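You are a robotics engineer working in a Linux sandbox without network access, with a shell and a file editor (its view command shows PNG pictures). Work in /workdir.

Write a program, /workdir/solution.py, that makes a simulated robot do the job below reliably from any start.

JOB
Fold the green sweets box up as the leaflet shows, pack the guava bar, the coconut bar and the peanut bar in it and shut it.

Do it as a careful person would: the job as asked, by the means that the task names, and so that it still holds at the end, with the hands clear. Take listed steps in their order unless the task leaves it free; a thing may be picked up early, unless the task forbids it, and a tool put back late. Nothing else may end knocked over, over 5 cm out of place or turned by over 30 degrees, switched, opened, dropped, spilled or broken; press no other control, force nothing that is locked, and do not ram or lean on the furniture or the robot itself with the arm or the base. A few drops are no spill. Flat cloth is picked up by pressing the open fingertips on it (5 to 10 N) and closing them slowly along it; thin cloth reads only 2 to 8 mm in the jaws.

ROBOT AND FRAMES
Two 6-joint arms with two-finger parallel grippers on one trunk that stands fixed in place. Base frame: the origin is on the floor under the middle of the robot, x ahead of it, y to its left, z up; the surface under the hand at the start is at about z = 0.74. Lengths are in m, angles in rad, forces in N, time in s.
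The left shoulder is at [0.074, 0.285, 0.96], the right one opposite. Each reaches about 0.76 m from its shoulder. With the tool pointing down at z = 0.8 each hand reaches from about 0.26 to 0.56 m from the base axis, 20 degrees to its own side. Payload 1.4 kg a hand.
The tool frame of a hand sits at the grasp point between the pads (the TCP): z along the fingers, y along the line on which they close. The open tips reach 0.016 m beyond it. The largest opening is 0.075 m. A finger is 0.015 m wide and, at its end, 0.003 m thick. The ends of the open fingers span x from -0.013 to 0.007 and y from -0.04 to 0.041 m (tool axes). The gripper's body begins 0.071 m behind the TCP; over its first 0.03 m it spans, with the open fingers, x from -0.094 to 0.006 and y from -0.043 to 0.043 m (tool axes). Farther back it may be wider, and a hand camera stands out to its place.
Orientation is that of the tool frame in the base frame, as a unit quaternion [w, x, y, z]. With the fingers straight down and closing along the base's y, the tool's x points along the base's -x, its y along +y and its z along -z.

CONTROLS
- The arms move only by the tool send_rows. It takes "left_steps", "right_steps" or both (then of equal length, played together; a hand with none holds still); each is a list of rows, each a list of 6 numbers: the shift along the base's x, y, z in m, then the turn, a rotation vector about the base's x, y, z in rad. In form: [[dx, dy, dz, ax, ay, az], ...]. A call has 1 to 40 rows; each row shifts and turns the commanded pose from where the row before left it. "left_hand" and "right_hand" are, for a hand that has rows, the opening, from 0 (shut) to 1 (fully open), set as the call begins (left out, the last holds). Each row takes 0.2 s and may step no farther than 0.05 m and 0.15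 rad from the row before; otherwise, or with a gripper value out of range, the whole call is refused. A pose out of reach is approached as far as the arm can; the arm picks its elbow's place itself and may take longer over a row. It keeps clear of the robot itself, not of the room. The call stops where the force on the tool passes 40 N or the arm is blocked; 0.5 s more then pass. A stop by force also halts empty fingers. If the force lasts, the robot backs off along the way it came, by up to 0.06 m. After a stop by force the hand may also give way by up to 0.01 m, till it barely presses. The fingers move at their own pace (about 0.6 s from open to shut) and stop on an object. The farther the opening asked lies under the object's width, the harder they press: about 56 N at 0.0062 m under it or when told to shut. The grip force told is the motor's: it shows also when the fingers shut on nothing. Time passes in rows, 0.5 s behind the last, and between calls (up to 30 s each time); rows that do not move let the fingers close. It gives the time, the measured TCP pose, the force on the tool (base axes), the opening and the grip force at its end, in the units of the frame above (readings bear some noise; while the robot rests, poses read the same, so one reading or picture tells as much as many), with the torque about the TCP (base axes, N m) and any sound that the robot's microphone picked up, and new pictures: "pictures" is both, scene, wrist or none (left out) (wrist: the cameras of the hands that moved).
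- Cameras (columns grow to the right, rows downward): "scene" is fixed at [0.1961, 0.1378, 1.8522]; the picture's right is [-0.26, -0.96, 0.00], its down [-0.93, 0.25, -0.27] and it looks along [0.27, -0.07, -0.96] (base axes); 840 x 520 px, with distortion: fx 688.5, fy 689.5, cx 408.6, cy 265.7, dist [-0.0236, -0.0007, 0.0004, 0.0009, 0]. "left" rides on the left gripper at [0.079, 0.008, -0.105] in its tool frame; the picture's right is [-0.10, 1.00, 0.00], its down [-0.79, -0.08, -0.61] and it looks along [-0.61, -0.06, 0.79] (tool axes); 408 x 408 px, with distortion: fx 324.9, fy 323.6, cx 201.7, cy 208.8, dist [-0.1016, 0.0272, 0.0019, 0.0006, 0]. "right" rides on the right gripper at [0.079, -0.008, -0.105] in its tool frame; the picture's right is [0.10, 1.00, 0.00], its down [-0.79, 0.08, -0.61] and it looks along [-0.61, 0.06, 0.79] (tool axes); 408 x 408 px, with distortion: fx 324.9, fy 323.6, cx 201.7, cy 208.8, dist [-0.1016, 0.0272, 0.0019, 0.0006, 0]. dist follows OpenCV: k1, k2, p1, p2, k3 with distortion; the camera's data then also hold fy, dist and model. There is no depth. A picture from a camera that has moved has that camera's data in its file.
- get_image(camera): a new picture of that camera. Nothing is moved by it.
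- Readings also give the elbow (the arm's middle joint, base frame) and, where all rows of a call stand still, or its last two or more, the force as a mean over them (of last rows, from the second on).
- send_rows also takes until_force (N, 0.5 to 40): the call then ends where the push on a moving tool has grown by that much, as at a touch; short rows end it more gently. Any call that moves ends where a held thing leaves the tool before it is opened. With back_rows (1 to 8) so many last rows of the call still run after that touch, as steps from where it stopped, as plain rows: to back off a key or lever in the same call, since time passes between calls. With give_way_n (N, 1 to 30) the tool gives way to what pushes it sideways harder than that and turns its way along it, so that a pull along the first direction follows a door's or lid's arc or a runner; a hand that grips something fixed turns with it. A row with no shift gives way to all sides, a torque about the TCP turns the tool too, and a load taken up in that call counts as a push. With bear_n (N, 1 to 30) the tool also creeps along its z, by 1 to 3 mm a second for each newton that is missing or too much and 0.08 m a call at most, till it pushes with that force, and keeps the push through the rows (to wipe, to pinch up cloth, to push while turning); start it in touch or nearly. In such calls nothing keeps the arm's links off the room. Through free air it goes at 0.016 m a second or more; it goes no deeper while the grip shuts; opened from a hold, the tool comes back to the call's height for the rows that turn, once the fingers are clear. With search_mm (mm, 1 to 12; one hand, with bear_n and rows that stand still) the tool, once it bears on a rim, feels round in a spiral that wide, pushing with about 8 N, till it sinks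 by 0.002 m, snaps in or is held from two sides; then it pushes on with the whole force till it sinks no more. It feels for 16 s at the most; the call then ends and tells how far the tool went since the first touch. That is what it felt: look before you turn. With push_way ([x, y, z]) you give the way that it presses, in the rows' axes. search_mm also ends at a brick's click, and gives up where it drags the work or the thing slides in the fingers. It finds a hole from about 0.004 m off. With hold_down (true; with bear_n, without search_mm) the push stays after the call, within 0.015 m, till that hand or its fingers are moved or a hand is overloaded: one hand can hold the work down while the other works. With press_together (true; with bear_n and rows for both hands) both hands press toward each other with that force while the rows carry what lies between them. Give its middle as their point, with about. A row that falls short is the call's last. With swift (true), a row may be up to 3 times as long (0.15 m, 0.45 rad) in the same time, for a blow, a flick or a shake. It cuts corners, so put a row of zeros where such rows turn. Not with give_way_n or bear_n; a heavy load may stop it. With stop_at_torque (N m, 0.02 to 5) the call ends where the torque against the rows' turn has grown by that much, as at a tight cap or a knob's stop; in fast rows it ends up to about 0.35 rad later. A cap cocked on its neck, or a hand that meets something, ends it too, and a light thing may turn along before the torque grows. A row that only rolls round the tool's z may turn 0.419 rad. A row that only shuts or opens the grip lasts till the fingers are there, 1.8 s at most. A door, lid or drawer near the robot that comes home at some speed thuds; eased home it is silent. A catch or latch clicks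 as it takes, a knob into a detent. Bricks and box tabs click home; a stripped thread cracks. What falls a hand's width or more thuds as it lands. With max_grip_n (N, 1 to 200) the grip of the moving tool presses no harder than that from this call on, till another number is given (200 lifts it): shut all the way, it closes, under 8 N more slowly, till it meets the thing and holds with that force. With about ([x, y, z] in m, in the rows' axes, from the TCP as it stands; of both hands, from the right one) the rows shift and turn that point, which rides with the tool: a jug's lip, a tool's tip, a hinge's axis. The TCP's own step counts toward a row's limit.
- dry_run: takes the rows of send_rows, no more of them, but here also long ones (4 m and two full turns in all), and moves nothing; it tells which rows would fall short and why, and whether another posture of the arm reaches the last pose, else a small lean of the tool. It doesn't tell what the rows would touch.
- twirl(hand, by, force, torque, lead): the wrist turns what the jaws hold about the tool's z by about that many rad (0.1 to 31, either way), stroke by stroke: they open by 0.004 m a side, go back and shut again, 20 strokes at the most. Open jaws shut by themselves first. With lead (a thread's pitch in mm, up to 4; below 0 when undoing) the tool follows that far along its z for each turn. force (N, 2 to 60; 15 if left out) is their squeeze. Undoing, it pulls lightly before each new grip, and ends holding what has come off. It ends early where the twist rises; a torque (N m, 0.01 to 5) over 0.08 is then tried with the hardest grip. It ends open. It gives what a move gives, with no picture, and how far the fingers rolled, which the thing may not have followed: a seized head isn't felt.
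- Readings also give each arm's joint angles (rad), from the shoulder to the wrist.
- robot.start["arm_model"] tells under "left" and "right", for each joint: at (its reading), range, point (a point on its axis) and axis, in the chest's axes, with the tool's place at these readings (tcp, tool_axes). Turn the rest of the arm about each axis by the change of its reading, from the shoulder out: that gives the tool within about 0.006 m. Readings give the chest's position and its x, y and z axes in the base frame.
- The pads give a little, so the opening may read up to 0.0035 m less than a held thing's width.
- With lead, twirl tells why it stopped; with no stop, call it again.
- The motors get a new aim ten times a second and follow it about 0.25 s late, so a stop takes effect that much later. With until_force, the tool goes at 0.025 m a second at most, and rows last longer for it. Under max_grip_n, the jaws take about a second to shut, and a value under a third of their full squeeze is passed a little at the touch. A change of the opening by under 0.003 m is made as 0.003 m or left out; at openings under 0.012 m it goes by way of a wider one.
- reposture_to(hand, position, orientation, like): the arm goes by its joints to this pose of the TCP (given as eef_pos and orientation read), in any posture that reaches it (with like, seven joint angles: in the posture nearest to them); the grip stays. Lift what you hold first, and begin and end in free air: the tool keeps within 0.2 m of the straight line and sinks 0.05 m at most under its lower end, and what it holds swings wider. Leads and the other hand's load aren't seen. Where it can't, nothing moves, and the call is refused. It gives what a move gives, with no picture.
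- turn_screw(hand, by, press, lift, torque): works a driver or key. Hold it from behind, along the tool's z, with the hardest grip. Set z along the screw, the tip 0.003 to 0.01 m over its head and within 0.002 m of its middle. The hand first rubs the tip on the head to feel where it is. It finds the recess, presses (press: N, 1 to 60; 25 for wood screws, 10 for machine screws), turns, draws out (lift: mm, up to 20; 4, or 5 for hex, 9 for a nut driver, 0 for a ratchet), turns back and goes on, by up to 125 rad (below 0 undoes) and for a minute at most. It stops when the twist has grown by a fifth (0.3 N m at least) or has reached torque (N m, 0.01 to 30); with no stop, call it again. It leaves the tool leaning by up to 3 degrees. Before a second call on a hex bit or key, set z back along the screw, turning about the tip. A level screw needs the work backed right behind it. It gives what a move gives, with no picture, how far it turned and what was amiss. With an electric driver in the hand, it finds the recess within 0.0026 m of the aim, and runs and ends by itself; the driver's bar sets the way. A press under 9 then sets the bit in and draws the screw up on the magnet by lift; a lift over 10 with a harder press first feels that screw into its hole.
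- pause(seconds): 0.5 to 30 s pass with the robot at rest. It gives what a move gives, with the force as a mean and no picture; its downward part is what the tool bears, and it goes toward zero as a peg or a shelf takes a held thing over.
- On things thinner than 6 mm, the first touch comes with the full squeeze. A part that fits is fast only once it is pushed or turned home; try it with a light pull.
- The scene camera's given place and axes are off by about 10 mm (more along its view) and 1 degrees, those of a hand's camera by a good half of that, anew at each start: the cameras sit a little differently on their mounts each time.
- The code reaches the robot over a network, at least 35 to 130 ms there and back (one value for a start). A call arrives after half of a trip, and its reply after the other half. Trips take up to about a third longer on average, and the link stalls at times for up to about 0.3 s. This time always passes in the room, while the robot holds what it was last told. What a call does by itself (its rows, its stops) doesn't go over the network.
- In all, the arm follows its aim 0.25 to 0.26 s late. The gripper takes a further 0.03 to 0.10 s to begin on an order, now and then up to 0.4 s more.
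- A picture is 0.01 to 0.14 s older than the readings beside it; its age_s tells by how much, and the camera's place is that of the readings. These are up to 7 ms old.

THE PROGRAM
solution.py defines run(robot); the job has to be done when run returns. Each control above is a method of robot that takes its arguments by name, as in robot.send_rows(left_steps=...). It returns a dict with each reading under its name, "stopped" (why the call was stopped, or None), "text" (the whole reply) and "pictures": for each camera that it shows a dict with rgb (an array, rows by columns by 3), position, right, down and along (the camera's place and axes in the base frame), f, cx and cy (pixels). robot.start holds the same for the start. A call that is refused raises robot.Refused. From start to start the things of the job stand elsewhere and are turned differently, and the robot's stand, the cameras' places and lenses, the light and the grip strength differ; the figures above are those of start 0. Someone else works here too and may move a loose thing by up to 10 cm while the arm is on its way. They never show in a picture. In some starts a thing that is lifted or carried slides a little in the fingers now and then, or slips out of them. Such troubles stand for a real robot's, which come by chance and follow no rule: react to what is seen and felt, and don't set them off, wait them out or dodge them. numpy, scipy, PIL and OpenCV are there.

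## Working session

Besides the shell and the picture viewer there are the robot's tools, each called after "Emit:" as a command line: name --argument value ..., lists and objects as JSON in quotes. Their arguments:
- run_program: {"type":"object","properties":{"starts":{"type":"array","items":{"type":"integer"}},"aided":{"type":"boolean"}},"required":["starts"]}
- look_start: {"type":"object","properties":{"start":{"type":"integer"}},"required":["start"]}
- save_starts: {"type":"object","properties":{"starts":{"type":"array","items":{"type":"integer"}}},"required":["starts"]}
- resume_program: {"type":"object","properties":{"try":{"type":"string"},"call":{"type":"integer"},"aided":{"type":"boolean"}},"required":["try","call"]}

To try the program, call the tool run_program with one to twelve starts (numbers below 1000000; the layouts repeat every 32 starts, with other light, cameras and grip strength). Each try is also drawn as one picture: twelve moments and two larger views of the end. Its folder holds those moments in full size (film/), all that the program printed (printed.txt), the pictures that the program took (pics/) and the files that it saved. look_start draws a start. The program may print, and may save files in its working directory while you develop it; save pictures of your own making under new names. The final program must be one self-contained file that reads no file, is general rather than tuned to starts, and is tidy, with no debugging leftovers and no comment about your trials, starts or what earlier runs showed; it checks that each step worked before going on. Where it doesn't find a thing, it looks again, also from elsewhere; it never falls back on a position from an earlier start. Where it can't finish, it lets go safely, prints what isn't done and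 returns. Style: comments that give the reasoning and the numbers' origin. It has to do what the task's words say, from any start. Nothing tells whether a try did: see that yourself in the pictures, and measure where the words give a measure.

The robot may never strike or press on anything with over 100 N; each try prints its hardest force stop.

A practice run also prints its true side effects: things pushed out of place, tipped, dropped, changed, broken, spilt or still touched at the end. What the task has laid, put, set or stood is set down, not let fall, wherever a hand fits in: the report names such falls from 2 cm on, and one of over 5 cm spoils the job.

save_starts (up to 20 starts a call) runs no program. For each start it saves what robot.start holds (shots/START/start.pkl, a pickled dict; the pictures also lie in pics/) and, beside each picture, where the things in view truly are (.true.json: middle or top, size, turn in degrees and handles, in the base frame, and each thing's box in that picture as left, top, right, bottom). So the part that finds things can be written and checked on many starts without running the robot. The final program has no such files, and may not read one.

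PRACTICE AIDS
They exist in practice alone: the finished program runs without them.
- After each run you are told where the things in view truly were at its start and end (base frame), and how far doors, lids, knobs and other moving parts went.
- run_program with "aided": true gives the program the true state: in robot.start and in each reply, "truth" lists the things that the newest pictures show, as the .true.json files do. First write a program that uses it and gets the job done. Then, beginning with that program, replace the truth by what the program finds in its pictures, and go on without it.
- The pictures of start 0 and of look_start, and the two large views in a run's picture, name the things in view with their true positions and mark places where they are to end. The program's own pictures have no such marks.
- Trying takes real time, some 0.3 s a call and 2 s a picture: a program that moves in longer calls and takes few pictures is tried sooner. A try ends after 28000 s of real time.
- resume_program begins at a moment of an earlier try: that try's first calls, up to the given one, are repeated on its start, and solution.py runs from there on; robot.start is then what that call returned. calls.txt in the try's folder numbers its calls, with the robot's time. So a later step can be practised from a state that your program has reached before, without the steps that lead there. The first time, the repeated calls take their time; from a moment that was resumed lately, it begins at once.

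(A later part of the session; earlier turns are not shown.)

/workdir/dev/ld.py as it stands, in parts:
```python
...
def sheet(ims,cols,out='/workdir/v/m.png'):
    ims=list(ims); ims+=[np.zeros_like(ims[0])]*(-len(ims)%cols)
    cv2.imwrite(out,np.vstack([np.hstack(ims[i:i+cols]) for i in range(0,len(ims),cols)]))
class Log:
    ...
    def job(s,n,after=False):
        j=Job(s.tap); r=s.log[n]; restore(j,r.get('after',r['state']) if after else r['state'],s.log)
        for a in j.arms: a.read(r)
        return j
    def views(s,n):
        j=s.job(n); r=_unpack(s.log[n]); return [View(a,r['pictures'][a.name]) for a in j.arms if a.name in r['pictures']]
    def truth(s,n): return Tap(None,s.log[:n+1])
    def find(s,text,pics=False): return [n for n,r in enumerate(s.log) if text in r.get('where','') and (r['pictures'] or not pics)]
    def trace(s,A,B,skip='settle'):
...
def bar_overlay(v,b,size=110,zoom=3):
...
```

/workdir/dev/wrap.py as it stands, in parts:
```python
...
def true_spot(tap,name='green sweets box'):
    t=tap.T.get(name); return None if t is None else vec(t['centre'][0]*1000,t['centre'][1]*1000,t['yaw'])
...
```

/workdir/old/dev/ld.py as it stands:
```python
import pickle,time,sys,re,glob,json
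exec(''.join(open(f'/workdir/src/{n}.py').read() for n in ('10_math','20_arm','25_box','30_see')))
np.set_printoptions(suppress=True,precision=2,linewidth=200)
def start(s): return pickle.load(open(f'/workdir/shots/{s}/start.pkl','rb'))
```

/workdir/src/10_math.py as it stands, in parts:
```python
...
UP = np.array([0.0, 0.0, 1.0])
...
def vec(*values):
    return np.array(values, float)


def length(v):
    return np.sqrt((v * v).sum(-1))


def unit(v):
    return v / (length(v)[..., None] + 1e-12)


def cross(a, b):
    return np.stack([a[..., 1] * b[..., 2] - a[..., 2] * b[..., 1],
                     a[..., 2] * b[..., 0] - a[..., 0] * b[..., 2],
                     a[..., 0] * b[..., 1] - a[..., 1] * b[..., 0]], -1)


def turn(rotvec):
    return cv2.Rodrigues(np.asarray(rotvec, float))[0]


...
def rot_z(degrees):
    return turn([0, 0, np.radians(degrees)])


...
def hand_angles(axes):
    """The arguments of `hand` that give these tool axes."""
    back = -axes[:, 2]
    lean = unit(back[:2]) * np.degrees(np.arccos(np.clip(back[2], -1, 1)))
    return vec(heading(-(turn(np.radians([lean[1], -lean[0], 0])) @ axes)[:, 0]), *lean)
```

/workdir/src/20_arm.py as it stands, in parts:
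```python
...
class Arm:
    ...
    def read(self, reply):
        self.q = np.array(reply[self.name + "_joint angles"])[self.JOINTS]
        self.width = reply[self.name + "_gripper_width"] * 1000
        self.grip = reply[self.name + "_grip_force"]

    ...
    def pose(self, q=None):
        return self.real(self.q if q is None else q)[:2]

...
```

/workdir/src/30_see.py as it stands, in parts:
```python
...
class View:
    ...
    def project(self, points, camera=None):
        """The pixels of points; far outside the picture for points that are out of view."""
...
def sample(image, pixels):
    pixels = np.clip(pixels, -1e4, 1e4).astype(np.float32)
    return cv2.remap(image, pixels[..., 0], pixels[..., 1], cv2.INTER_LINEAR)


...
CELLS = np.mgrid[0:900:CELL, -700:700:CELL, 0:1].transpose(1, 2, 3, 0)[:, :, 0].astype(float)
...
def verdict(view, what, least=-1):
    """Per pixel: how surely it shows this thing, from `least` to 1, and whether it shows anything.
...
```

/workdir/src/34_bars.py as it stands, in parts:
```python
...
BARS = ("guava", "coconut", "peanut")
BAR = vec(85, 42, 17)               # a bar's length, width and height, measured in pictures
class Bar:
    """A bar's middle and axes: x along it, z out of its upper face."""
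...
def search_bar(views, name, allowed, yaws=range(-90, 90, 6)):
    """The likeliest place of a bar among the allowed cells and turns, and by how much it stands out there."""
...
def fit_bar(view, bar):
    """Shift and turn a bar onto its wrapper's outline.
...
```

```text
truly, at the start (base frame, m): green sweets box middle [0.439, -0.082, 0.741], turned -175.0 degrees; guava bar middle [0.326, 0.276, 0.748], turned 139.0 degrees; green sweets box inside top [0.439, -0.086, 0.743], turned -175.0 degrees; coconut bar middle [0.326, -0.363, 0.748], turned -125.0 degrees; peanut bar middle [0.458, 0.11, 0.748], turned 64.0 degrees; green sweets box right front ear middle [0.327, -0.005, 0.741], turned to -0.0 degrees (shut 90.0, open 0.0); green sweets box right back ear middle [0.341, -0.177, 0.741], turned to 0.0 degrees (shut 90.0, open 0.0); green sweets box right wall top middle [0.29, -0.095, 0.741], turned to -0.0 degrees (shut 90.0, open 0.0); green sweets box right inner wall middle [0.255, -0.098, 0.741], turned to -0.0 degrees (shut 90.0, open 0.0); green sweets box right outer wall middle [0.324, -0.092, 0.741], turned to -0.0 degrees (shut 90.0, open 0.0); green sweets box front wall middle [0.432, 0.005, 0.741], turned to 0.0 degrees (shut 90.0, open 0.0); green sweets box right lid wing middle [0.358, -0.264, 0.741], turned to 0.0 degrees (shut 90.0, open 0.0); green sweets box back wall middle [0.446, -0.17, 0.741], turned to -0.0 degrees (shut 90.0, open 0.0); green sweets box lid middle [0.453, -0.256, 0.741], turned to -0.0 degrees (shut 90.0, open 0.0); green sweets box left front ear middle [0.536, 0.013, 0.741], turned to -0.0 degrees (shut 90.0, open 0.0); green sweets box tuck flap middle [0.46, -0.339, 0.741], turned to -0.0 degrees (shut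 90.0, open 0.0)
truly, at the end (base frame, m): green sweets box right wall top middle [0.381, -0.089, 0.805], turned to 80.5 degrees (shut 90.0, open 0.0); green sweets box left wall top middle [0.392, 0.071, 0.805], turned to 80.3 degrees (shut 90.0, open 0.0); green sweets box right outer wall middle [0.38, -0.093, 0.773], turned to 89.6 degrees (shut 90.0, open 0.0); green sweets box right lid wing middle [0.382, -0.082, 0.779], turned to 89.1 degrees (shut 90.0, open 0.0); green sweets box right inner wall middle [0.381, -0.086, 0.775], turned to 98.8 degrees (shut 90.0, open 0.0); green sweets box left outer wall middle [0.392, 0.074, 0.773], turned to 89.6 degrees (shut 90.0, open 0.0); green sweets box left lid wing middle [0.392, 0.062, 0.779], turned to 89.9 degrees (shut 90.0, open 0.0); green sweets box left inner wall middle [0.392, 0.067, 0.775], turned to 99.0 degrees (shut 90.0, open 0.0); green sweets box lid middle [0.387, -0.009, 0.802], turned to 91.2 degrees (shut 90.0, open 0.0); green sweets box front wall middle [0.329, -0.005, 0.773], turned to 89.2 degrees (shut 90.0, open 0.0); green sweets box tuck flap middle [0.332, -0.006, 0.772], turned to 88.4 degrees (shut 90.0, open 0.0); green sweets box back wall middle [0.442, -0.013, 0.773], turned to 91.2 degrees (shut 90.0, open 0.0)
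truly, parts that move: green sweets box right front ear turns from 90 (shut) to 0 (open) degrees: -0 at the start, -53 to 172 on the way, 89.6 at the end; green sweets box right back ear turns from 90 (shut) to 0 (open) degrees: 0 at the start, -22.6 to 162.6 on the way, 89.5 at the end; green sweets box right wall top turns from 90 (shut) to 0 (open) degrees: -0 at the start, -0 to 98.9 on the way, 80.5 at the end; green sweets box right inner wall turns from 90 (shut) to 0 (open) degrees: -0 at the start, -0 to 111.4 on the way, 98.8 at the end; green sweets box right outer wall turns from 90 (shut) to 0 (open) degrees: -0 at the start, -0.1 to 90.5 on the way, 89.6 at the end; green sweets box front wall turns from 90 (shut) to 0 (open) degrees: 0 at the start, -0.1 to 155 on the way, 89.2 at the end; green sweets box right lid wing turns from 90 (shut) to 0 (open) degrees: 0 at the start, -1.4 to 167.9 on the way, 89.1 at the end; green sweets box back wall turns from 90 (shut) to 0 (open) degrees: -0 at the start, -0.1 to 146.2 on the way, 91.2 at the end
troubles 1 | The box is folded, packed and shut.

start 140: the program ran to its end; ended at 1166 s after 527 calls; force stops 0; side effects: none; picture: runs/081_start140/film.png
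truly, at the start (base frame, m): green sweets box middle [0.492, -0.058, 0.741], turned -134.0 degrees; guava bar middle [0.314, 0.075, 0.748], turned 107.0 degrees; green sweets box inside top [0.495, -0.061, 0.743], turned -134.0 degrees; coconut bar middle [0.399, -0.419, 0.748], turned 130.0 degrees; peanut bar middle [0.434, 0.284, 0.748], turned -124.0 degrees; green sweets box right front ear middle [0.357, -0.074, 0.741], turned to -0.0 degrees (shut 90.0, open 0.0); green sweets box front wall middle [0.429, 0.003, 0.741], turned to 0.0 degrees (shut 90.0, open 0.0); green sweets box right inner wall middle [0.365, -0.191, 0.741], turned to 0.0 degrees (shut 90.0, open 0.0); green sweets box right wall top middle [0.389, -0.166, 0.741], turned to 0.0 degrees (shut 90.0, open 0.0); green sweets box right outer wall middle [0.413, -0.141, 0.741], turned to -0.0 degrees (shut 90.0, open 0.0); green sweets box left front ear middle [0.502, 0.078, 0.741], turned to -0.0 degrees (shut 90.0, open 0.0); green sweets box right back ear middle [0.482, -0.194, 0.741], turned to 0.0 degrees (shut 90.0, open 0.0); green sweets box left outer wall middle [0.571, 0.025, 0.741], turned to -0.0 degrees (shut 90.0, open 0.0); green sweets box back wall middle [0.556, -0.119, 0.741], turned to -0.0 degrees (shut 90.0, open 0.0); green sweets box right lid wing middle [0.553, -0.248, 0.741], turned to 0.0 degrees (shut 90.0, open 0.0); green sweets box left wall top middle [0.595, 0.05, 0.741], turned to 0.0 degrees (shut 90.0, open 0.0)
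truly, at the end (base frame, m): green sweets box right wall top middle [0.405, -0.093, 0.805], turned to 80.8 degrees (shut 90.0, open 0.0); green sweets box left wall top middle [0.414, 0.067, 0.805], turned to 82.1 degrees (shut 90.0, open 0.0); green sweets box right outer wall middle [0.405, -0.096, 0.773], turned to 89.6 degrees (shut 90.0, open 0.0); green sweets box right lid wing middle [0.407, -0.085, 0.779], turned to 89.1 degrees (shut 90.0, open 0.0); green sweets box left outer wall middle [0.414, 0.07, 0.773], turned to 89.6 degrees (shut 90.0, open 0.0); green sweets box left lid wing middle [0.414, 0.059, 0.779], turned to 89.1 degrees (shut 90.0, open 0.0); green sweets box right inner wall middle [0.406, -0.089, 0.775], turned to 98.5 degrees (shut 90.0, open 0.0); green sweets box left inner wall middle [0.414, 0.063, 0.774], turned to 97.2 degrees (shut 90.0, open 0.0); green sweets box lid middle [0.41, -0.013, 0.802], turned to 91.3 degrees (shut 90.0, open 0.0); green sweets box front wall middle [0.353, -0.01, 0.773], turned to 89.2 degrees (shut 90.0, open 0.0); green sweets box tuck flap middle [0.356, -0.01, 0.772], turned to 88.3 degrees (shut 90.0, open 0.0); green sweets box back wall middle [0.465, -0.016, 0.773], turned to 91.2 degrees (shut 90.0, open 0.0)
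truly, parts that move: green sweets box right front ear turns from 90 (shut) to 0 (open) degrees: -0 at the start, -40.2 to 172 on the way, 89.5 at the end; green sweets box front wall turns from 90 (shut) to 0 (open) degrees: 0 at the start, 0 to 151.4 on the way, 89.2 at the end; green sweets box right inner wall turns from 90 (shut) to 0 (open) degrees: 0 at the start, 0 to 110.1 on the way, 98.5 at the end; green sweets box right wall top turns from 90 (shut) to 0 (open) degrees: 0 at the start, 0 to 99.2 on the way, 80.8 at the end; green sweets box right outer wall turns from 90 (shut) to 0 (open) degrees: -0 at the start, -0.1 to 90.4 on the way, 89.6 at the end; green sweets box left front ear turns from 90 (shut) to 0 (open) degrees: -0 at the start, -40.2 to 172 on the way, 89.5 at the end; green sweets box right back ear turns from 90 (shut) to 0 (open) degrees: 0 at the start, -18.6 to 161.2 on the way, 89.5 at the end; green sweets box left outer wall turns from 90 (shut) to 0 (open) degrees: -0 at the start, -0.1 to 90.4 on the way, 89.6 at the end
troubles 0 | The box is folded, packed and shut.

start 142: the program ran to its end; ended at 1285 s after 587 calls; force stops 0; side effects: none; picture: runs/081_start142/film.png
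truly, at the start (base frame, m): green sweets box middle [0.419, -0.032, 0.741], turned -101.0 degrees; guava bar middle [0.322, 0.165, 0.748], turned -11.0 degrees; green sweets box inside top [0.422, -0.033, 0.743], turned -101.0 degrees; coconut bar middle [0.444, -0.407, 0.748], turned 122.0 degrees; peanut bar middle [0.597, 0.099, 0.748], turned -7.0 degrees; green sweets box right wall top middle [0.391, -0.18, 0.741], turned to 0.0 degrees (shut 90.0, open 0.0); green sweets box right inner wall middle [0.385, -0.213, 0.741], turned to 0.0 degrees (shut 90.0, open 0.0); green sweets box left front ear middle [0.353, 0.087, 0.741], turned to -0.0 degrees (shut 90.0, open 0.0); green sweets box right outer wall middle [0.397, -0.146, 0.741], turned to -0.0 degrees (shut 90.0, open 0.0); green sweets box right front ear middle [0.314, -0.12, 0.741], turned to -0.0 degrees (shut 90.0, open 0.0); green sweets box left wall top middle [0.446, 0.115, 0.741], turned to 0.0 degrees (shut 90.0, open 0.0); green sweets box left outer wall middle [0.44, 0.081, 0.741], turned to -0.0 degrees (shut 90.0, open 0.0); green sweets box right back ear middle [0.484, -0.152, 0.741], turned to 0.0 degrees (shut 90.0, open 0.0); green sweets box front wall middle [0.332, -0.016, 0.741], turned to 0.0 degrees (shut 90.0, open 0.0); green sweets box left inner wall middle [0.452, 0.149, 0.741], turned to 0.0 degrees (shut 90.0, open 0.0); green sweets box back wall middle [0.505, -0.049, 0.741], turned to -0.0 degrees (shut 90.0, open 0.0)
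truly, at the end (base frame, m): green sweets box middle [0.414, -0.011, 0.741], turned -91.0 degrees; green sweets box right wall top middle [0.413, -0.092, 0.805], turned to 80.6 degrees (shut 90.0, open 0.0); green sweets box left wall top middle [0.416, 0.069, 0.805], turned to 80.8 degrees (shut 90.0, open 0.0); green sweets box left outer wall middle [0.416, 0.072, 0.773], turned to 89.6 degrees (shut 90.0, open 0.0); green sweets box right outer wall middle [0.413, -0.095, 0.773], turned to 89.6 degrees (shut 90.0, open 0.0); green sweets box left lid wing middle [0.417, 0.061, 0.779], turned to 89.1 degrees (shut 90.0, open 0.0); green sweets box right lid wing middle [0.414, -0.084, 0.779], turned to 89.7 degrees (shut 90.0, open 0.0); green sweets box left inner wall middle [0.416, 0.065, 0.775], turned to 98.4 degrees (shut 90.0, open 0.0); green sweets box right inner wall middle [0.413, -0.088, 0.775], turned to 98.6 degrees (shut 90.0, open 0.0); green sweets box lid middle [0.415, -0.011, 0.802], turned to 91.2 degrees (shut 90.0, open 0.0); green sweets box front wall middle [0.358, -0.01, 0.773], turned to 89.2 degrees (shut 90.0, open 0.0); green sweets box tuck flap middle [0.361, -0.01, 0.772], turned to 88.4 degrees (shut 90.0, open 0.0); green sweets box back wall middle [0.47, -0.012, 0.773], turned to 91.2 degrees (shut 90.0, open 0.0)
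truly, parts that move: green sweets box right wall top turns from 90 (shut) to 0 (open) degrees: 0 at the start, 0 to 99.2 on the way, 80.6 at the end; green sweets box right inner wall turns from 90 (shut) to 0 (open) degrees: 0 at the start, 0 to 111.7 on the way, 98.6 at the end; green sweets box left front ear turns from 90 (shut) to 0 (open) degrees: -0 at the start, -43.1 to 172 on the way, 89.5 at the end; green sweets box right outer wall turns from 90 (shut) to 0 (open) degrees: -0 at the start, -0.1 to 90.4 on the way, 89.6 at the end; green sweets box right front ear turns from 90 (shut) to 0 (open) degrees: -0 at the start, -43.1 to 172 on the way, 89.5 at the end; green sweets box left wall top turns from 90 (shut) to 0 (open) degrees: 0 at the start, 0 to 99.1 on the way, 80.8 at the end; green sweets box left outer wall turns from 90 (shut) to 0 (open) degrees: -0 at the start, -0.1 to 90.4 on the way, 89.6 at the end; green sweets box right back ear turns from 90 (shut) to 0 (open) degrees: 0 at the start, -18.4 to 160.8 on the way, 89.5 at the end
troubles 2 | The box is folded, packed and shut.

start 144: the program ran to its end; ended at 1547 s after 646 calls; force stops 0; side effects: none; picture: runs/081_start144/film.png
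truly, at the start (base frame, m): green sweets box middle [0.439, 0.009, 0.741], turned 156.0 degrees; guava bar middle [0.391, 0.406, 0.748], turned 40.0 degrees; green sweets box inside top [0.438, 0.005, 0.743], turned 156.0 degrees; coconut bar middle [0.436, -0.365, 0.748], turned 33.0 degrees; peanut bar middle [0.416, 0.276, 0.748], turned -117.0 degrees; green sweets box right front ear middle [0.378, 0.13, 0.741], turned to -0.0 degrees (shut 90.0, open 0.0); green sweets box right wall top middle [0.302, 0.069, 0.741], turned to 0.0 degrees (shut 90.0, open 0.0); green sweets box right inner wall middle [0.271, 0.083, 0.741], turned to 0.0 degrees (shut 90.0, open 0.0); green sweets box right outer wall middle [0.334, 0.055, 0.741], turned to -0.0 degrees (shut 90.0, open 0.0); green sweets box front wall middle [0.474, 0.089, 0.741], turned to 0.0 degrees (shut 90.0, open 0.0); green sweets box right back ear middle [0.309, -0.029, 0.741], turned to 0.0 degrees (shut 90.0, open 0.0); green sweets box left front ear middle [0.57, 0.047, 0.741], turned to -0.0 degrees (shut 90.0, open 0.0); green sweets box tuck flap middle [0.337, -0.227, 0.741], turned to -0.0 degrees (shut 90.0, open 0.0); green sweets box back wall middle [0.404, -0.072, 0.741], turned to -0.0 degrees (shut 90.0, open 0.0); green sweets box left outer wall middle [0.545, -0.037, 0.741], turned to -0.0 degrees (shut 90.0, open 0.0); green sweets box right lid wing middle [0.282, -0.113, 0.741], turned to 0.0 degrees (shut 90.0, open 0.0)
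truly, at the end (base frame, m): green sweets box left wall top middle [0.402, 0.04, 0.805], turned to 81.2 degrees (shut 90.0, open 0.0); green sweets box right wall top middle [0.399, -0.12, 0.805], turned to 80.7 degrees (shut 90.0, open 0.0); green sweets box left outer wall middle [0.402, 0.044, 0.773], turned to 89.6 degrees (shut 90.0, open 0.0); green sweets box left lid wing middle [0.403, 0.033, 0.779], turned to 89.1 degrees (shut 90.0, open 0.0); green sweets box right outer wall middle [0.399, -0.123, 0.773], turned to 89.6 degrees (shut 90.0, open 0.0); green sweets box left inner wall middle [0.402, 0.037, 0.775], turned to 98.1 degrees (shut 90.0, open 0.0); green sweets box right lid wing middle [0.401, -0.112, 0.779], turned to 89.8 degrees (shut 90.0, open 0.0); green sweets box right inner wall middle [0.4, -0.116, 0.775], turned to 98.6 degrees (shut 90.0, open 0.0); green sweets box lid middle [0.401, -0.04, 0.802], turned to 91.1 degrees (shut 90.0, open 0.0); green sweets box front wall middle [0.344, -0.039, 0.773], turned to 89.3 degrees (shut 90.0, open 0.0); green sweets box tuck flap middle [0.347, -0.039, 0.772], turned to 88.5 degrees (shut 90.0, open 0.0); green sweets box back wall middle [0.457, -0.041, 0.773], turned to 91.1 degrees (shut 90.0, open 0.0); leaflet middle [0.707, 0.297, 0.873], turned -91.0 degrees
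truly, parts that move: green sweets box right front ear turns from 90 (shut) to 0 (open) degrees: -0 at the start, -39.4 to 172 on the way, 89.5 at the end; green sweets box right wall top turns from 90 (shut) to 0 (open) degrees: 0 at the start, 0 to 99.2 on the way, 80.7 at the end; green sweets box right inner wall turns from 90 (shut) to 0 (open) degrees: 0 at the start, 0 to 112 on the way, 98.6 at the end; green sweets box right outer wall turns from 90 (shut) to 0 (open) degrees: -0 at the start, -9.4 to 90.4 on the way, 89.6 at the end; green sweets box front wall turns from 90 (shut) to 0 (open) degrees: 0 at the start, 0 to 151.2 on the way, 89.3 at the end; green sweets box right back ear turns from 90 (shut) to 0 (open) degrees: 0 at the start, -21.7 to 153.5 on the way, 89.5 at the end; green sweets box left front ear turns from 90 (shut) to 0 (open) degrees: -0 at the start, -39.4 to 170.8 on the way, 89.5 at the end; green sweets box tuck flap turns from 90 (shut) to 0 (open) degrees: -0 at the start, -0 to 134.6 on the way, 88.5 at the end
troubles 5 | The box is folded, packed and shut.
```

```bash
cd /workdir && sed -n '/pack guava/,$p' runs/081_start89/full.txt | cut -c1-150 | head -24; echo; grep -h -A1 Trouble runs/081_start1{37,38,42}/full.txt | grep -v '^--' | cut -c1-130; echo; grep -v heard runs/081_start144/full.txt | cut -c1-130 | sed -n '8,45p'
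```

```text
(409/84) pack guava bar 337 t834 409,-25,-93 d21,4,0
342 bars c(620,-360,66)d(20,5) p(416,496,0)
355 bars c(536,-356,66)d(21,4) p(416,496,-6)
365 STOP carry:12 stopped in row 10 (right hand): the held thing left the tool; the commanded pose is now the measured one
Trouble on the way to pack the coconut bar: a hand was stopped on its way.
(409/82) pack coconut b 374 t926 409,-25,-93 d21,4,-0
379 bars c(484,-360,48)d(20,4) p(416,496,0)
(405/93) pack coconut b 400 t981 408,-27,-92 d21,3,1
Trouble on the way to pack the peanut bar: something is in the left hand's way.
(54/335) (14/200) (323/339) Trouble on the way to see the box: the box is not to be seen.
(50/339) (6/232) (273/412) Trouble on the way to see the box: the box is not to be seen.
(54/372) (7/244) (315/309) pack peanut ba 467 t1151 539,-140,96 d140,17,-179 T-17!18
Trouble on the way to set the box straight: the right hand cannot reach [588. -70. 257.].
(101/203) (16/141) (290/420) Trouble on the way to see the box: the box is not to be seen.
(103/211) (51/72) (322/314) set box straig 499 t1257 539,-140,96 d140,17,-179 F106!90 T-18!18
Trouble on the way to set the box straight: the right hand cannot reach [575. -72. 257.].
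(103/205) (34/92) (329/338) Trouble on the way to see the box: the box is not to be seen.
(100/210) (30/80) (289/439) Trouble on the way to see the box: the box is not to be seen.
(104/202) (45/199) (309/312) Trouble on the way to see the box: the box is not to be seen.
Stopped: it did not work to see the box. Not done: pack the bars; shut the box.
calls 558 t 1442.7

Trouble on the way to pack the guava bar: the guava bar is not in the fingers.
325 STOP ease:2 stopped in row 1 (left hand): the held thing left the tool; the commanded pose is now the measured one
Trouble on the way to pack the peanut bar: the peanut bar is not where it was.
(436/63) pack peanut ba 408 t997 411,-27,-91 d6,8,2
Trouble on the way to shut the lid: the tuck flap is not between the fingers.
shut lid 541 t1194 395,-10,-94 d3,-0,0 T79
Trouble on the way to move the peanut bar aside: the peanut bar is not where it was.
89 parked p 361,426,-1
Trouble on the way to pack the guava bar: a hand was stopped on its way.
pack guava bar 384 t907 407,-12,-93 d-5,-6,-1

59 bars g(380,424,42)d(-11,18) c(360,-428,0)d(19,7) p(460,320,0)
cal 84 t269 382,16,-180 d7,13,2 28
lift front's e 97 t312 381,15,-179 d7,13,2 F12
lift tuck's ed 112 t346 380,14,-180 d7,13,1 T17
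raise walls 136 t408 379,-6,-178 d8,12,2 F90 B82 RFE-19 RBE-8 LFE-19 LBE-8
141 bars g(380,424,42)d(-11,18) c(364,-428,0)d(23,7) p(456,320,0)d(-9,19)
set box straig 155 t463 403,-21,-90 d9,14,2
fold ears in 175 t520 416,-18,-85 d9,16,2 B67 RFE14 RBE87
(623/128) fold ears in 186 t562 416,-20,-84 d8,14,3 F75 RFE98
fold ears in 212 t631 417,-19,-85 d9,15,2 LFE97 LBE92
raise side 238 t685 417,-15,-84 d10,16,2 F90 RO36
fold side wall 267 t740 417,-14,-85 d10,16,2 B90 RFE90 RO90 RT80 RI99 LBE74
raise side 292 t785 417,-19,-87 d10,15,2 LBE83!74 LO36
fold side wall 326 t846 416,-19,-87 d10,14,2 LFE90 LBE90 LO90 LT81 LI98
Trouble on the way to pack the guava bar: the guava bar is not in the fingers.
334 STOP ease:2 stopped in row 1 (left hand): the held thing left the tool; the commanded pose is now the measured one
pack guava bar 348 t884 416,-18,-87 d10,15,2
353 bars g(392,428,54)d(-7,22) c(364,-428,0)d(23,7) p(456,320,0)d(-9,19)
(432/59) pack guava bar 372 t944 414,-15,-88 d10,16,2
377 bars c(364,-428,0)d(23,7) p(456,324,0)d(-9,23)
(440/57) pack coconut b 397 t1004 414,-17,-88 d10,14,2
402 bars p(456,320,0)d(-9,19)
409 STOP pick_up:20 stopped in row 3 (left hand): the held thing left the tool; the commanded pose is now the measured one
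Trouble on the way to pack the peanut bar: a hand was stopped on its way.
(439/54) pack peanut ba 420 t1054 414,-16,-88 d10,15,2
425 bars p(456,316,0)d(-6,20)
Trouble on the way to pack the peanut bar: something is in the left hand's way.
(55/445) (23/354) (282/329) Trouble on the way to see the box: the box is not to be seen.
(57/395) (10/311) pack peanut ba 469 t1177 432,-142,-81 d15,14,2
(405/79) set box straig 489 t1226 405,-26,-90 d10,13,2
Trouble on the way to pack the peanut bar: the peanut bar is out of reach.
(412/74) pack peanut ba 499 t1242 405,-25,-90 d10,14,2
533 parked p 361,321,-0
(434/53) pack peanut ba 548 t1348 405,-24,-90 d10,15,2
fold wing in 575 t1406 408,-24,-90 d10,16,2 RW90
fold wing in 601 t1459 408,-26,-91 d10,14,1 LW89
shut lid 616 t1493 412,-25,-90 d11,14,1 T44
638 STOP insist:9 stopped in row 1 (right hand): the held thing left the tool; the commanded pose is now the measured one
```

```bash
cd /workdir && dev/x <<'E'
for run in ('081_start89','081_start144'):
    L=Log(run); n=[k for k in L.find('ease')][-1] if run.endswith('144') else [k for k in L.find('ease') if k>400][0]
    n=[k for k in L.find('ease') if k>(400 if run.endswith('89') else 425)][0]
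    print(run,n); L.trace(n-9,n+7,skip='xx')
    j=L.job(n-1); print({k:(v[:,0].min().round(),v[:,0].max().round(),v[:,1].mean().round()) for k,v in j.packed.items()},j.box.spot)
    for k in range(n-5,n): print(k,np.array(L.log[k]['left_joint angles']).round(2).tolist(),(j.left.limits.T[[3,4,5]]).round(2).tolist() if k==n-1 else '')
E
```

```text
081_start89 424
415 pick_up:17 L -526,-28,5 g -526,-22,7 F -0,1,2 w43 box 387,-30,-93,0,0  
416 pick_up:20 L -528,-24,35 g -526,-22,35 F 1,0,-2 w42  
417 carry:12 L -150,-18,34 g -150,-15,35 F -0,0,-0 w42  
418 pack:12 L -150,-18,87 g -150,-15,87 F -1,0,-2 w42  
419 pack:14 L -4,-8,79 g -2,-6,81 F 1,1,-0 w42 box 385,-134,-93,0,0  
420 settle:11 L -4,-9,78 g -2,-6,81 F -2,-1,0 w42  
421 settle:11 L -4,-8,79 g -2,-6,81 F -0,-0,-1 w42  
422 settle:11 L -2,-7,80 g -2,-6,81 F 2,1,-1 w42 box 386,-136,-93,0,0  
423 put_down:1 L 12,9,68 g -2,-3,39 F -3,-2,9 w42 box 397,-152,-95,0,0  
424 ease:2  
425 release:2 R 395,-86,234 g 397,-92,230 F -1,-1,-1 w75  
426 settle:11 R 396,-90,231 g 397,-92,230 F -0,2,1 w75  
427 settle:11 R 396,-92,229 g 397,-92,230 F -0,2,2 w75  
428 ease:2 L 30,30,63 g -2,-3,8 F -4,-5,14 w42 box 415,-174,-97,0,0  
429 release:2 L 30,32,63 g -2,-3,8 F -3,-4,13 w56 box 417,-179,-97,0,0  
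430 draw_back:3 L -2,-25,63 g -2,-28,62 F 2,2,-1 w56 box 399,-157,-85,0,0  
431 draw_back:3 L 3,-49,121 g -2,-53,117 F 0,-0,-1 w56  
{'guava': (np.float64(-52.0), np.float64(-6.0), np.float64(6.0)), 'coconut': (np.float64(1.0), np.float64(48.0), np.float64(5.0))} [408.3 -27.1 -92.3]
419 [0.85, 0.62, 0.0, 1.64, 0.55, 1.94, 0.76] 
420 [0.85, 0.63, 0.0, 1.64, 0.55, 1.94, 0.76] 
421 [0.85, 0.62, 0.0, 1.64, 0.55, 1.94, 0.76] 
422 [0.85, 0.62, 0.0, 1.64, 0.54, 1.93, 0.75] 
423 [0.84, 0.65, 0.0, 1.68, 0.38, 1.93, 0.75] [[-1.47, 1.47], [0.1, 3.04], [-1.99, 1.99]]
081_start144 440
431 pick_up:17 L -330,40,6 g -331,43,7 F -1,0,2 w43 box 404,-31,-90,0,0  
432 pick_up:20 L -331,41,35 g -331,43,35 F -1,0,-1 w42  
433 carry:12 L -151,-17,33 g -150,-15,35 F -3,-0,0 w42  
434 pack:12 L -151,-15,87 g -150,-15,87 F -0,-1,-3 w42  
435 pack:14 L -6,-6,80 g -2,-6,81 F 1,-1,-1 w42 box 406,-132,-92,0,0  
436 settle:11 L -6,-6,79 g -2,-6,81 F -1,-0,-0 w42  
437 settle:11 L -4,-7,80 g -2,-6,81 F -2,-1,0 w42  
438 settle:11 L -3,-6,80 g -2,-6,81 F -2,-2,-2 w42  
439 put_down:1 L 12,9,68 g -2,-3,39 F -1,-3,7 w42 box 418,-151,-93,0,0  
440 ease:2  
441 release:2 R 399,-126,231 g 400,-126,230 F -2,-1,0 w75  
442 ease:2 L 31,27,63 g -2,-3,8 F -2,-4,14 w42 box 436,-172,-94,0,0  
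443 release:2 L 30,28,62 g -2,-3,8 F -2,-2,14 w56 box 437,-177,-94,0,0  
444 draw_back:3 L -1,-26,64 g -2,-28,62 F 2,2,-1 w56 box 417,-156,-83,0,0  
445 draw_back:3 L 3,-52,121 g -2,-53,117 F 0,0,-1 w56  
446 rest:4 L -437,-100,233 g -440,-100,230 F -0,-2,-1 w56  
447 settle:11 L -439,-99,232 g -440,-100,230 F -1,1,1 w56  
{'guava': (np.float64(-50.0), np.float64(-5.0), np.float64(-5.0)), 'coconut': (np.float64(1.0), np.float64(45.0), np.float64(5.0))} [413.8 -16.2 -88.2]
435 [0.84, 0.62, 0.0, 1.64, 0.48, 1.92, 0.79] 
436 [0.84, 0.62, 0.0, 1.64, 0.49, 1.92, 0.79] 
437 [0.84, 0.62, 0.0, 1.64, 0.48, 1.92, 0.79] 
438 [0.84, 0.62, 0.0, 1.64, 0.48, 1.92, 0.8] 
439 [0.84, 0.65, 0.0, 1.67, 0.32, 1.92, 0.8] [[-1.47, 1.47], [0.1, 3.04], [-1.99, 1.99]]
```

```bash
cd /workdir && dev/x <<'E'
def show(L,a,b,name):
    for n in range(a,b):
        t=[t for t in L.log[n].get('truth',[]) if t['name']==name+' bar']
        j=L.job(n); arm=j.left if name!='coconut' else j.right
        if t: t=t[0]; print(n,L.log[n]['where'].split()[0],(vec(*t['centre'])*1000-740*UP).round(),'tilt',t.get('tilt'),'yaw',t['yaw'],'tip',arm.pose()[0].round(),'w%.1f g%.1f'%(arm.width,arm.grip))
show(Log('081_start89'),413,421,'peanut'); show(Log('081_start144'),429,437,'peanut')
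# tilt and height of every bar just before it crosses the wall
for d in sorted(glob.glob('runs/08[01]*/log.pkl')+glob.glob('runs/06[567]*/log.pkl')):
    L=Log(d.split('/')[1]); o=[]
    for n,r in enumerate(L.log):
        if r.get('where','').startswith('pack:12'):
            name=[a['carries'] for a in r['state']['arms'] if a['carries']][0]
            t=[t for t in r.get('truth',[]) if t['name']==name+' bar']
            if t: o.append('%s%.0f/%.0f'%(name[0],t[0]['centre'][2]*1000-740,t[0]['tilt']))
    print(d.split('start')[1][:-8],*o,end=' | ')
E
```

```text
413 pick_up:15 [404. 491.   8.] tilt 0 yaw 180.0 tip [417. 500.  31.] w68.0 g0.0
414 pick_up:16 [404. 491.   8.] tilt 0 yaw 180.0 tip [403. 497.   6.] w68.0 g0.0
415 pick_up:17 [404. 491.   8.] tilt 0 yaw 180.0 tip [402. 500.   5.] w43.2 g6.8
416 pick_up:20 [405. 495.  26.] tilt 23 yaw -176.0 tip [405. 501.  35.] w41.8 g5.2
417 carry:12 [394. 120.  26.] tilt 24 yaw 177.0 tip [397. 124.  34.] w41.8 g5.3
418 pack:12 [393. 119.  79.] tilt 23 yaw 177.0 tip [396. 124.  87.] w41.8 g5.1
419 pack:14 [396. -29.  70.] tilt 23 yaw 177.0 tip [400. -23.  79.] w41.8 g4.4
420 settle:11 [396. -29.  70.] tilt 23 yaw 177.0 tip [400. -23.  78.] w41.8 g5.3
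429 pick_up:15 [462. 296.   8.] tilt 0 yaw 176.0 tip [452. 317.  30.] w67.9 g0.0
430 pick_up:16 [462. 296.   8.] tilt 0 yaw 176.0 tip [445. 316.   7.] w67.9 g0.0
431 pick_up:17 [462. 296.   8.] tilt 0 yaw 176.0 tip [444. 315.   6.] w43.0 g6.6
432 pick_up:20 [461. 295.  26.] tilt 22 yaw 172.0 tip [444. 316.  35.] w41.9 g4.1
433 carry:12 [403. 121.  25.] tilt 23 yaw 179.0 tip [392. 135.  33.] w41.9 g4.2
434 pack:12 [404. 120.  77.] tilt 23 yaw 180.0 tip [394. 134.  87.] w41.9 g3.5
435 pack:14 [412. -26.  70.] tilt 23 yaw 180.0 tip [407. -10.  80.] w41.9 g3.9
436 settle:11 [413. -26.  70.] tilt 23 yaw 180.0 tip [407. -11.  79.] w41.9 g3.9
64 g87/1 c86/2 p87/3 | 66 g90/1 c91/1 p90/1 | 68 g89/0 c89/1 p89/1 | 69 g89/1 c87/1 p89/1 | 70 g84/1 c88/1 p88/1 | 71 g88/1 c90/1 p87/1 | 72 g91/1 | 73 g90/1 c88/1 p87/0 | 74 g89/0 c90/1 p88/1 | 76 g88/1 c90/1 p88/1 | 80 g90/1 c89/1 p87/1 | 82 g88/1 c92/1 p90/1 | 86 g91/1 c92/0 p88/1 | 88 g88/1 c91/1 p87/1 | 89 | 91 g89/0 c90/1 p88/0 | 92 g90/0 c89/1 p87/5 | 93 g90/2 c89/1 p88/1 | 94 g86/1 c91/1 p89/1 | 95 g90/1 c91/1 p88/0 | 104 g90/1 c90/1 p91/1 | 107 g89/1 c89/0 p88/1 | 109 g88/2 c89/1 p87/1 | 111 g88/1 c91/1 p89/1 | 121 g90/1 c89/1 p91/1 | 122 g86/0 c91/1 p87/1 | 124 g90/1 c88/1 p86/4 | 125 g91/2 c90/1 p89/1 | 22 g90/1 c87/0 p89/1 | 72 g91/1 c89/1 p90/1 | 89 g89/1 | 97 g90/1 c90/1 p90/0 | 130 g90/2 c90/1 p88/0 | 131 g91/2 c90/0 p91/1 | 132 g88/1 c90/1 p88/1 | 133 g89/1 c88/1 p89/0 | 134 g90/1 c88/1 p87/1 | 135 g87/1 c88/1 p88/0 | 137 g36/4 g89/0 c88/1 p88/0 | 138 g89/1 c90/1 p90/1 | 140 g89/1 c91/1 p88/1 | 142 g91/0 c88/1 p89/1 | 144 g90/1 c88/1 p77/23 p91/1 | 89 g89/1 c88/0 p79/23 | 
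```

```bash
cd /workdir && dev/x <<'E'
ims=[]
for run,ns in (('081_start89',(409,410,411,412,413,414)),('081_start144',(425,426,427,428,429,430))):
    L=Log(run)
    for n in ns:
        if L.log[n]['pictures'] and L.log[n]['where'].startswith('pick_up'):
            v=L.views(n)[0]; b=L.job(n+1).bars['peanut']; print(run,n,L.job(n).bars['peanut'].spot,b.spot)
            im=v.picture['rgb'][...,::-1].copy()
            for z,col in ((1,(255,0,0)),(-1,(0,200,0))):
                p=v.project((np.array([[1,1,z],[1,-1,z],[-1,-1,z],[-1,1,z]])*BAR/2)@b.axes.T+b.place); cv2.polylines(im,[np.rint(p).astype(np.int32)],True,col,1)
            ims.append(cv2.resize(im,(330,330)))
sheet(ims,4)
# offset of the fingertips along the bar, beside the box
for d in sorted(glob.glob('runs/08[01]*/log.pkl')):
    L=Log(d.split('/')[1]); o=[]
    for n,r in enumerate(L.log):
        if r.get('where','').startswith('pack:12'):
            j=L.job(n); arm=[a for a in j.arms if a.carries][0]; T=L.truth(n); t=true_spot(T,arm.carries+' bar'); dd=j.box.spot-true_spot(T)
            o.append('%s%.0f'%(arm.carries[0],(arm.pose()[0]-dd-t)[0]))
    print(d.split('start')[1][:-8],*o,end=' | ')
E
```

```text
081_start89 413 [416.3 498.8  -0.4] [408.2 499.1   4.2]
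081_start144 427 [456. 316.   0.] [453.  316.9  -2.9]
081_start144 429 [453.  316.9  -2.9] [446.  315.6  -5.4]
104 g-8 c-1 p-11 | 107 g-12 c-8 p-5 | 109 g-8 c-6 p-13 | 111 g-14 c1 p-16 | 121 g-9 c-8 p-7 | 122 g-12 c-1 p-22 | 124 g-14 c-5 p-10 | 125 g-5 c-4 p-5 | 22 g-5 c-8 p-7 | 72 g-5 c-1 p-9 | 89 g-10 | 97 g-1 c-9 p-11 | 130 g-11 c-4 p-10 | 131 g-6 c-3 p-8 | 132 g-10 c-7 p-9 | 133 g-6 c-9 p-8 | 134 g-4 c-7 p-10 | 135 g-15 c-0 p-15 | 137 g-12 g-10 c-5 p-16 | 138 g-9 c-2 p-11 | 140 g-8 c-5 p-7 | 142 g-2 c-4 p-2 | 144 g-4 c-1 p-20 p-12 | 89 g-12 c-5 p-18 | 
```

View /workdir/v/m.png

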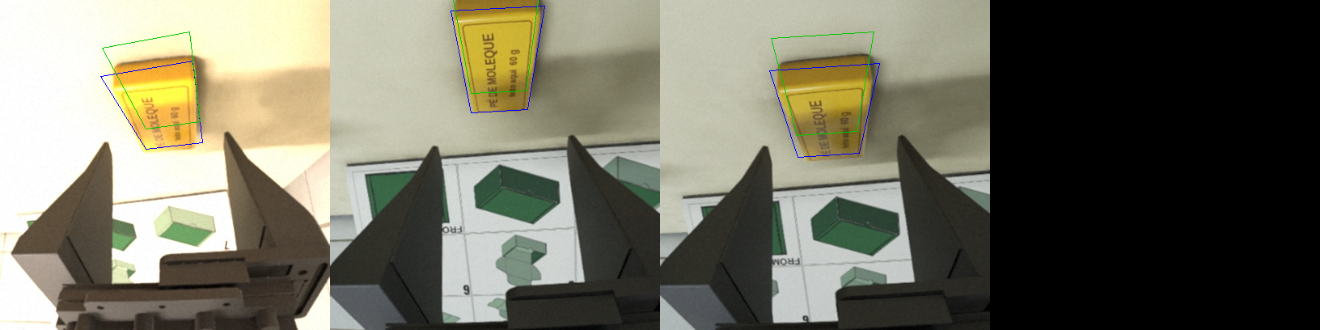

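```bash
cd /workdir && cat > dev/gripset.py <<'E'
# close looks at bars, with the bar's true middle in the calibrated frame as the later carry tells it
exec(open('/workdir/dev/ld.py').read())
out=[]; sizes={}
for d in sorted(glob.glob('runs/06[567]*/log.pkl')+glob.glob('runs/08*/log.pkl')):
    L=Log(d.split('/')[1])
    for n,r in enumerate(L.log):
        for t in r.get('truth',[]):
            if t['name'].endswith(' bar'): sizes[t['name']]=t['size']
        if r.get('where','').startswith('pack:12'):
            j=L.job(n); arm=[a for a in j.arms if a.carries][0]; name=arm.carries; T=L.truth(n); t=true_spot(T,name+' bar'); dd=j.box.spot-true_spot(T)
            tt=T.T[name+' bar']
            if tt['centre'][2]<0.8: continue
            way=rot_z(hand_angles(arm.pose()[1])[0])[:,0]; off=(t+dd*(1,1,0)-arm.pose()[0])[:2]@way[:2]+(2 if tt['tilt']>15 else 0)
            g=max(k for k in range(n) if L.log[k].get('where','').startswith('pick_up:17')); a=[a for a in L.job(g).arms if a.name==arm.name][0]
            way=rot_z(hand_angles(a.pose()[1])[0])[:,0]; true=a.pose()[0]*(1,1,0)+way*off
            looks=[k for k in range(g-9,g) if L.log[k]['pictures'] and L.log[k]['where'].startswith('pick_up')][-2:]
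            vs=[L.views(k)[0] for k in looks]
            for v in vs: v.tints
            out.append(dict(run=d[5:-8],n=n,name=name,true=true,way=way,views=vs,aims=[L.job(k).bars[name].spot for k in looks],support=j.table.support,off=off,tilt=tt['tilt']))
pickle.dump(out,open('/tmp/gripset.pkl','wb')); print(len(out),sizes)
E
cat > dev/griptest.py <<'E'
S=pickle.load(open('/tmp/gripset.pkl','rb'))
def test(step=1):
    res={k:[] for k in BARS}; bad=[]
    for s in S[::step]:
        row=[]
        for v,aim in zip(s['views'],s['aims']):
            key='found%d'%len(row)
            if key not in s:
                near=(length(CELLS-aim*(1,1,0))<40)&(s['support']>10); s[key]=search_bar([v],s['name'],near,aim[2]+np.arange(-12,13,6))[0]
            b,shows=fit_bar(v,s[key]); e=b.place*(1,1,0)-s['true']; row+=[e@s['way'],e@cross(UP,s['way'])]
            if not shows: bad.append((s['run'],s['n'],len(row)//2))
        if len(row)==4: res[s['name']].append(row)
    for k,r in res.items():
        r=np.array(r); print(k,len(r),' | '.join('%.1f+-%.1f [%.0f %.0f]'%(r[:,i].mean(),r[:,i].std(),r[:,i].min(),r[:,i].max()) for i in range(4)))
    print('not shown',bad); return res
E
time python dev/gripset.py && time dev/x <<'E'
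exec(open('dev/griptest.py').read()); test(); pickle.dump(S,open('/tmp/gripset.pkl','wb'))
print(sorted((round(s['off']),s['tilt']) for s in S)[-12:])
E
```

```text
126 {'guava bar': [0.085, 0.042, 0.017], 'coconut bar': [0.085, 0.042, 0.017], 'peanut bar': [0.085, 0.042, 0.017]}
guava 43 -7.3+-3.6 [-15 2] | 0.7+-1.6 [-3 5] | -8.0+-3.7 [-19 -0] | 0.5+-1.1 [-2 3]
coconut 41 -4.2+-3.2 [-10 2] | -0.1+-1.7 [-4 3] | -4.6+-2.8 [-11 1] | 0.0+-1.2 [-3 2]
peanut 42 -7.9+-3.3 [-14 -2] | -0.0+-1.7 [-4 5] | -10.0+-4.1 [-21 -3] | 0.3+-1.3 [-3 3]
not shown []
[(14, 1), (14, 1), (15, 0), (15, 0), (15, 1), (16, 0), (16, 1), (20, 23), (21, 1), (22, 1), (22, 1), (22, 23)]
real	1m15.850s
user	0m29.994s
sys	0m45.162s

real	1m12.091s
user	0m53.586s
sys	0m17.351s
```

```bash
cd /workdir && cat > /tmp/var.py <<'E'
exec(open('dev/griptest.py').read())
def make(inset,foot,zprior):
    def fit_bar(view, bar):
        image, camera = verdict(view, bar.name, -6 if bar.name == "coconut" else -1), view.camera
        image[..., 0] = cv2.morphologyEx(image.prod(2), cv2.MORPH_CLOSE, np.ones((5, 5)))
        outs = np.array([(1, 0, 0), (-1, 0, 0), (0, 1, 0), (0, -1, 0)])[:, None]
        half = BAR / 2 - inset
        rim = (outs + cross(outs, UP) * np.linspace(-0.8, 0.8, 12)[:, None] + UP) * half
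        bands = outs * vec(0.8, 1.6, 2.5, 4, 6, 9)[:, None, None, None]
        def moved(x):
            return Bar(bar.name, bar.place + bar.axes @ vec(*x[:2], 0) + (unit(bar.place-camera[0])*x[3]*2 if zprior else 0), bar.axes @ turn(UP * x[2] / 40))
        def contrast(x):
            trial = moved(x)
            facing = (((camera[0] - trial.place) @ trial.axes - rim) * outs).sum(2) > 0
            points = np.array([rim - bands, rim + bands - facing[..., None] * UP * (half[2]+BAR[2]/2-foot)])
            pixels = view.project(points @ trial.axes.T + trial.place, camera)
            inside, outside = sample(image, pixels.reshape(12, -1, 2)).reshape(2, 6, 4, 12, 2)
            return np.clip((inside - outside)[..., 0] / 2, -1, 1), np.minimum(inside, outside)[..., 1]
        def cost(x):
            clear, shown = contrast(x)
            return ((0.8 - clear) * shown).sum() + (zprior*x[3]**2 if zprior else 0)
        k=4 if zprior else 3
        x = np.zeros(k)
        for size in (6, 2):
            options = {"initial_simplex": x + size * np.eye(k+1, k), "xatol": 0.1, "fatol": 1}
            x = minimize(cost, x, method="Nelder-Mead", options=options).x
        clear, shown = (part[2:].mean(0) for part in contrast(x))
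        in_view = shown.sum(1) > 5
        edges = (clear * shown).sum(1)[in_view] / shown.sum(1)[in_view]
        ZS.append(moved(x).place[2]-8.5)
        return moved(x), sum(edges > 0.3) >= max(2, len(edges) - 1)
    return fit_bar
E
time dev/x <<'E'
exec(open('/tmp/var.py').read())
for inset,foot,z in (((1.5,1,1.5),1.5,0),((0,0,0),0,0.1),((1.5,1,1.5),1.5,0.1),((2,1.5,2),2,0.1)):
    ZS=[]; fit_bar=make(vec(*inset),foot,z); print(inset,foot,z); test(); print('z %.1f %.1f'%(np.mean(ZS),np.std(ZS)))
E
```

```text
(1.5, 1, 1.5) 1.5 0
guava 43 -3.8+-3.3 [-11 4] | -0.0+-1.6 [-4 5] | -4.3+-3.5 [-14 2] | -0.4+-1.3 [-4 3]
coconut 41 -0.2+-3.2 [-7 6] | -0.1+-1.7 [-4 3] | 0.0+-3.1 [-6 6] | -0.0+-1.3 [-3 3]
peanut 42 -4.1+-3.2 [-10 2] | -0.8+-1.7 [-4 4] | -7.4+-6.3 [-22 2] | -0.6+-1.4 [-4 2]
not shown []
z 0.0 0.0
(0, 0, 0) 0 0.1
guava 43 -1.0+-3.8 [-10 8] | -0.0+-1.7 [-4 5] | 0.8+-5.4 [-15 12] | -0.5+-1.5 [-4 3]
coconut 41 0.2+-4.8 [-7 10] | 0.1+-1.7 [-4 3] | -1.5+-3.3 [-10 6] | 0.1+-1.3 [-3 3]
peanut 42 1.8+-3.3 [-4 8] | -0.9+-1.8 [-5 4] | -3.6+-6.2 [-17 8] | -0.5+-1.7 [-4 3]
not shown []
z -3.6 2.2
(1.5, 1, 1.5) 1.5 0.1
guava 43 -6.4+-3.1 [-12 1] | 0.2+-1.6 [-4 5] | -5.9+-4.4 [-21 3] | -0.2+-1.3 [-3 3]
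coconut 41 -3.4+-3.9 [-11 4] | -0.2+-1.6 [-4 3] | -5.3+-4.0 [-15 7] | -0.1+-1.2 [-3 3]
peanut 42 -4.4+-2.9 [-10 2] | -0.7+-1.7 [-4 4] | -8.6+-5.8 [-22 3] | -0.5+-1.6 [-4 4]
not shown []
z 1.3 1.5
(2, 1.5, 2) 2 0.1
guava 43 -9.5+-3.1 [-15 -3] | 0.3+-1.6 [-4 5] | -9.1+-4.2 [-24 -0] | -0.1+-1.3 [-3 3]
coconut 41 -6.3+-3.7 [-15 0] | -0.4+-1.6 [-4 3] | -7.7+-4.0 [-17 7] | -0.2+-1.3 [-3 3]
peanut 42 -7.6+-3.1 [-14 -1] | -0.6+-1.6 [-4 4] | -11.1+-5.4 [-24 -1] | -0.5+-1.4 [-3 3]
not shown []
z 3.7 1.5
real	1m18.909s
user	1m14.369s
sys	0m4.396s
```

```bash
cd /workdir && dev/x <<'E'
exec(open('/tmp/var.py').read()); ZS=[]; fit_bar=make(vec(1.5,1,1.5),1.5,0)
R=[]
for s in S:
    b,_=fit_bar(s['views'][1],s['found1']); R.append(((b.place*(1,1,0)-s['true'])@s['way'],s,b))
R.sort(key=lambda r:r[0]); ims=[]
for e,s,b in R[:6]:
    print(s['run'],s['name'],round(e),round((s['found1'].place*(1,1,0)-s['true'])@s['way']),s['true'].round(),s['views'][1].camera[0].round()); ims.append(bar_overlay(s['views'][1],b,size=200,zoom=1))
sheet(ims,3)
E
```

```text
Traceback (most recent call last):
  File "/tmp/an14747.py", line 5, in <module>
    b,_=fit_bar(s['views'][1],s['found1']); R.append(((b.place*(1,1,0)-s['true'])@s['way'],s,b))
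                              ~^^^^^^^^^^
KeyError: 'found1'
```

View /workdir/v/m.png

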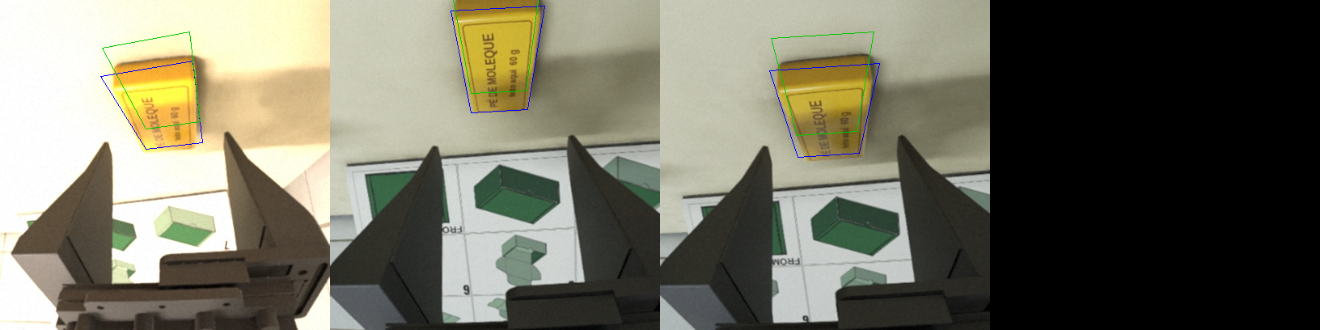

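```bash
cd /workdir && dev/x <<'E'
exec(open('/tmp/var.py').read()); ZS=[]; fit_bar=make(vec(1.5,1,1.5),1.5,0)
R=[]
for s in S:
    b,_=fit_bar(s['views'][1],s['found2']); R.append(((b.place*(1,1,0)-s['true'])@s['way'],s,b))
R.sort(key=lambda r:r[0]); ims=[]
for e,s,b in R[:6]:
    print(s['run'],s['name'],round(e),round((s['found2'].place*(1,1,0)-s['true'])@s['way']),s['true'].round(),s['views'][1].camera[0].round()); ims.append(bar_overlay(s['views'][1],b,size=220,zoom=1))
sheet(ims,3)
E
```

```text
081_start144 peanut -22 -22 [465. 313.   0.] [326. 326.  88.]
066_start80 peanut -22 -21 [473. 324.   0.] [335. 332.  88.]
081_start144 peanut -21 -17 [369. 321.   0.] [232. 324.  88.]
080_start122 peanut -20 -21 [603. 275.   0.] [484. 183.  94.]
067_start92 peanut -19 -17 [385. 468.   0.] [244. 486.  81.]
067_start95 peanut -16 -13 [465. 317.   0.] [322. 317.  92.]
```

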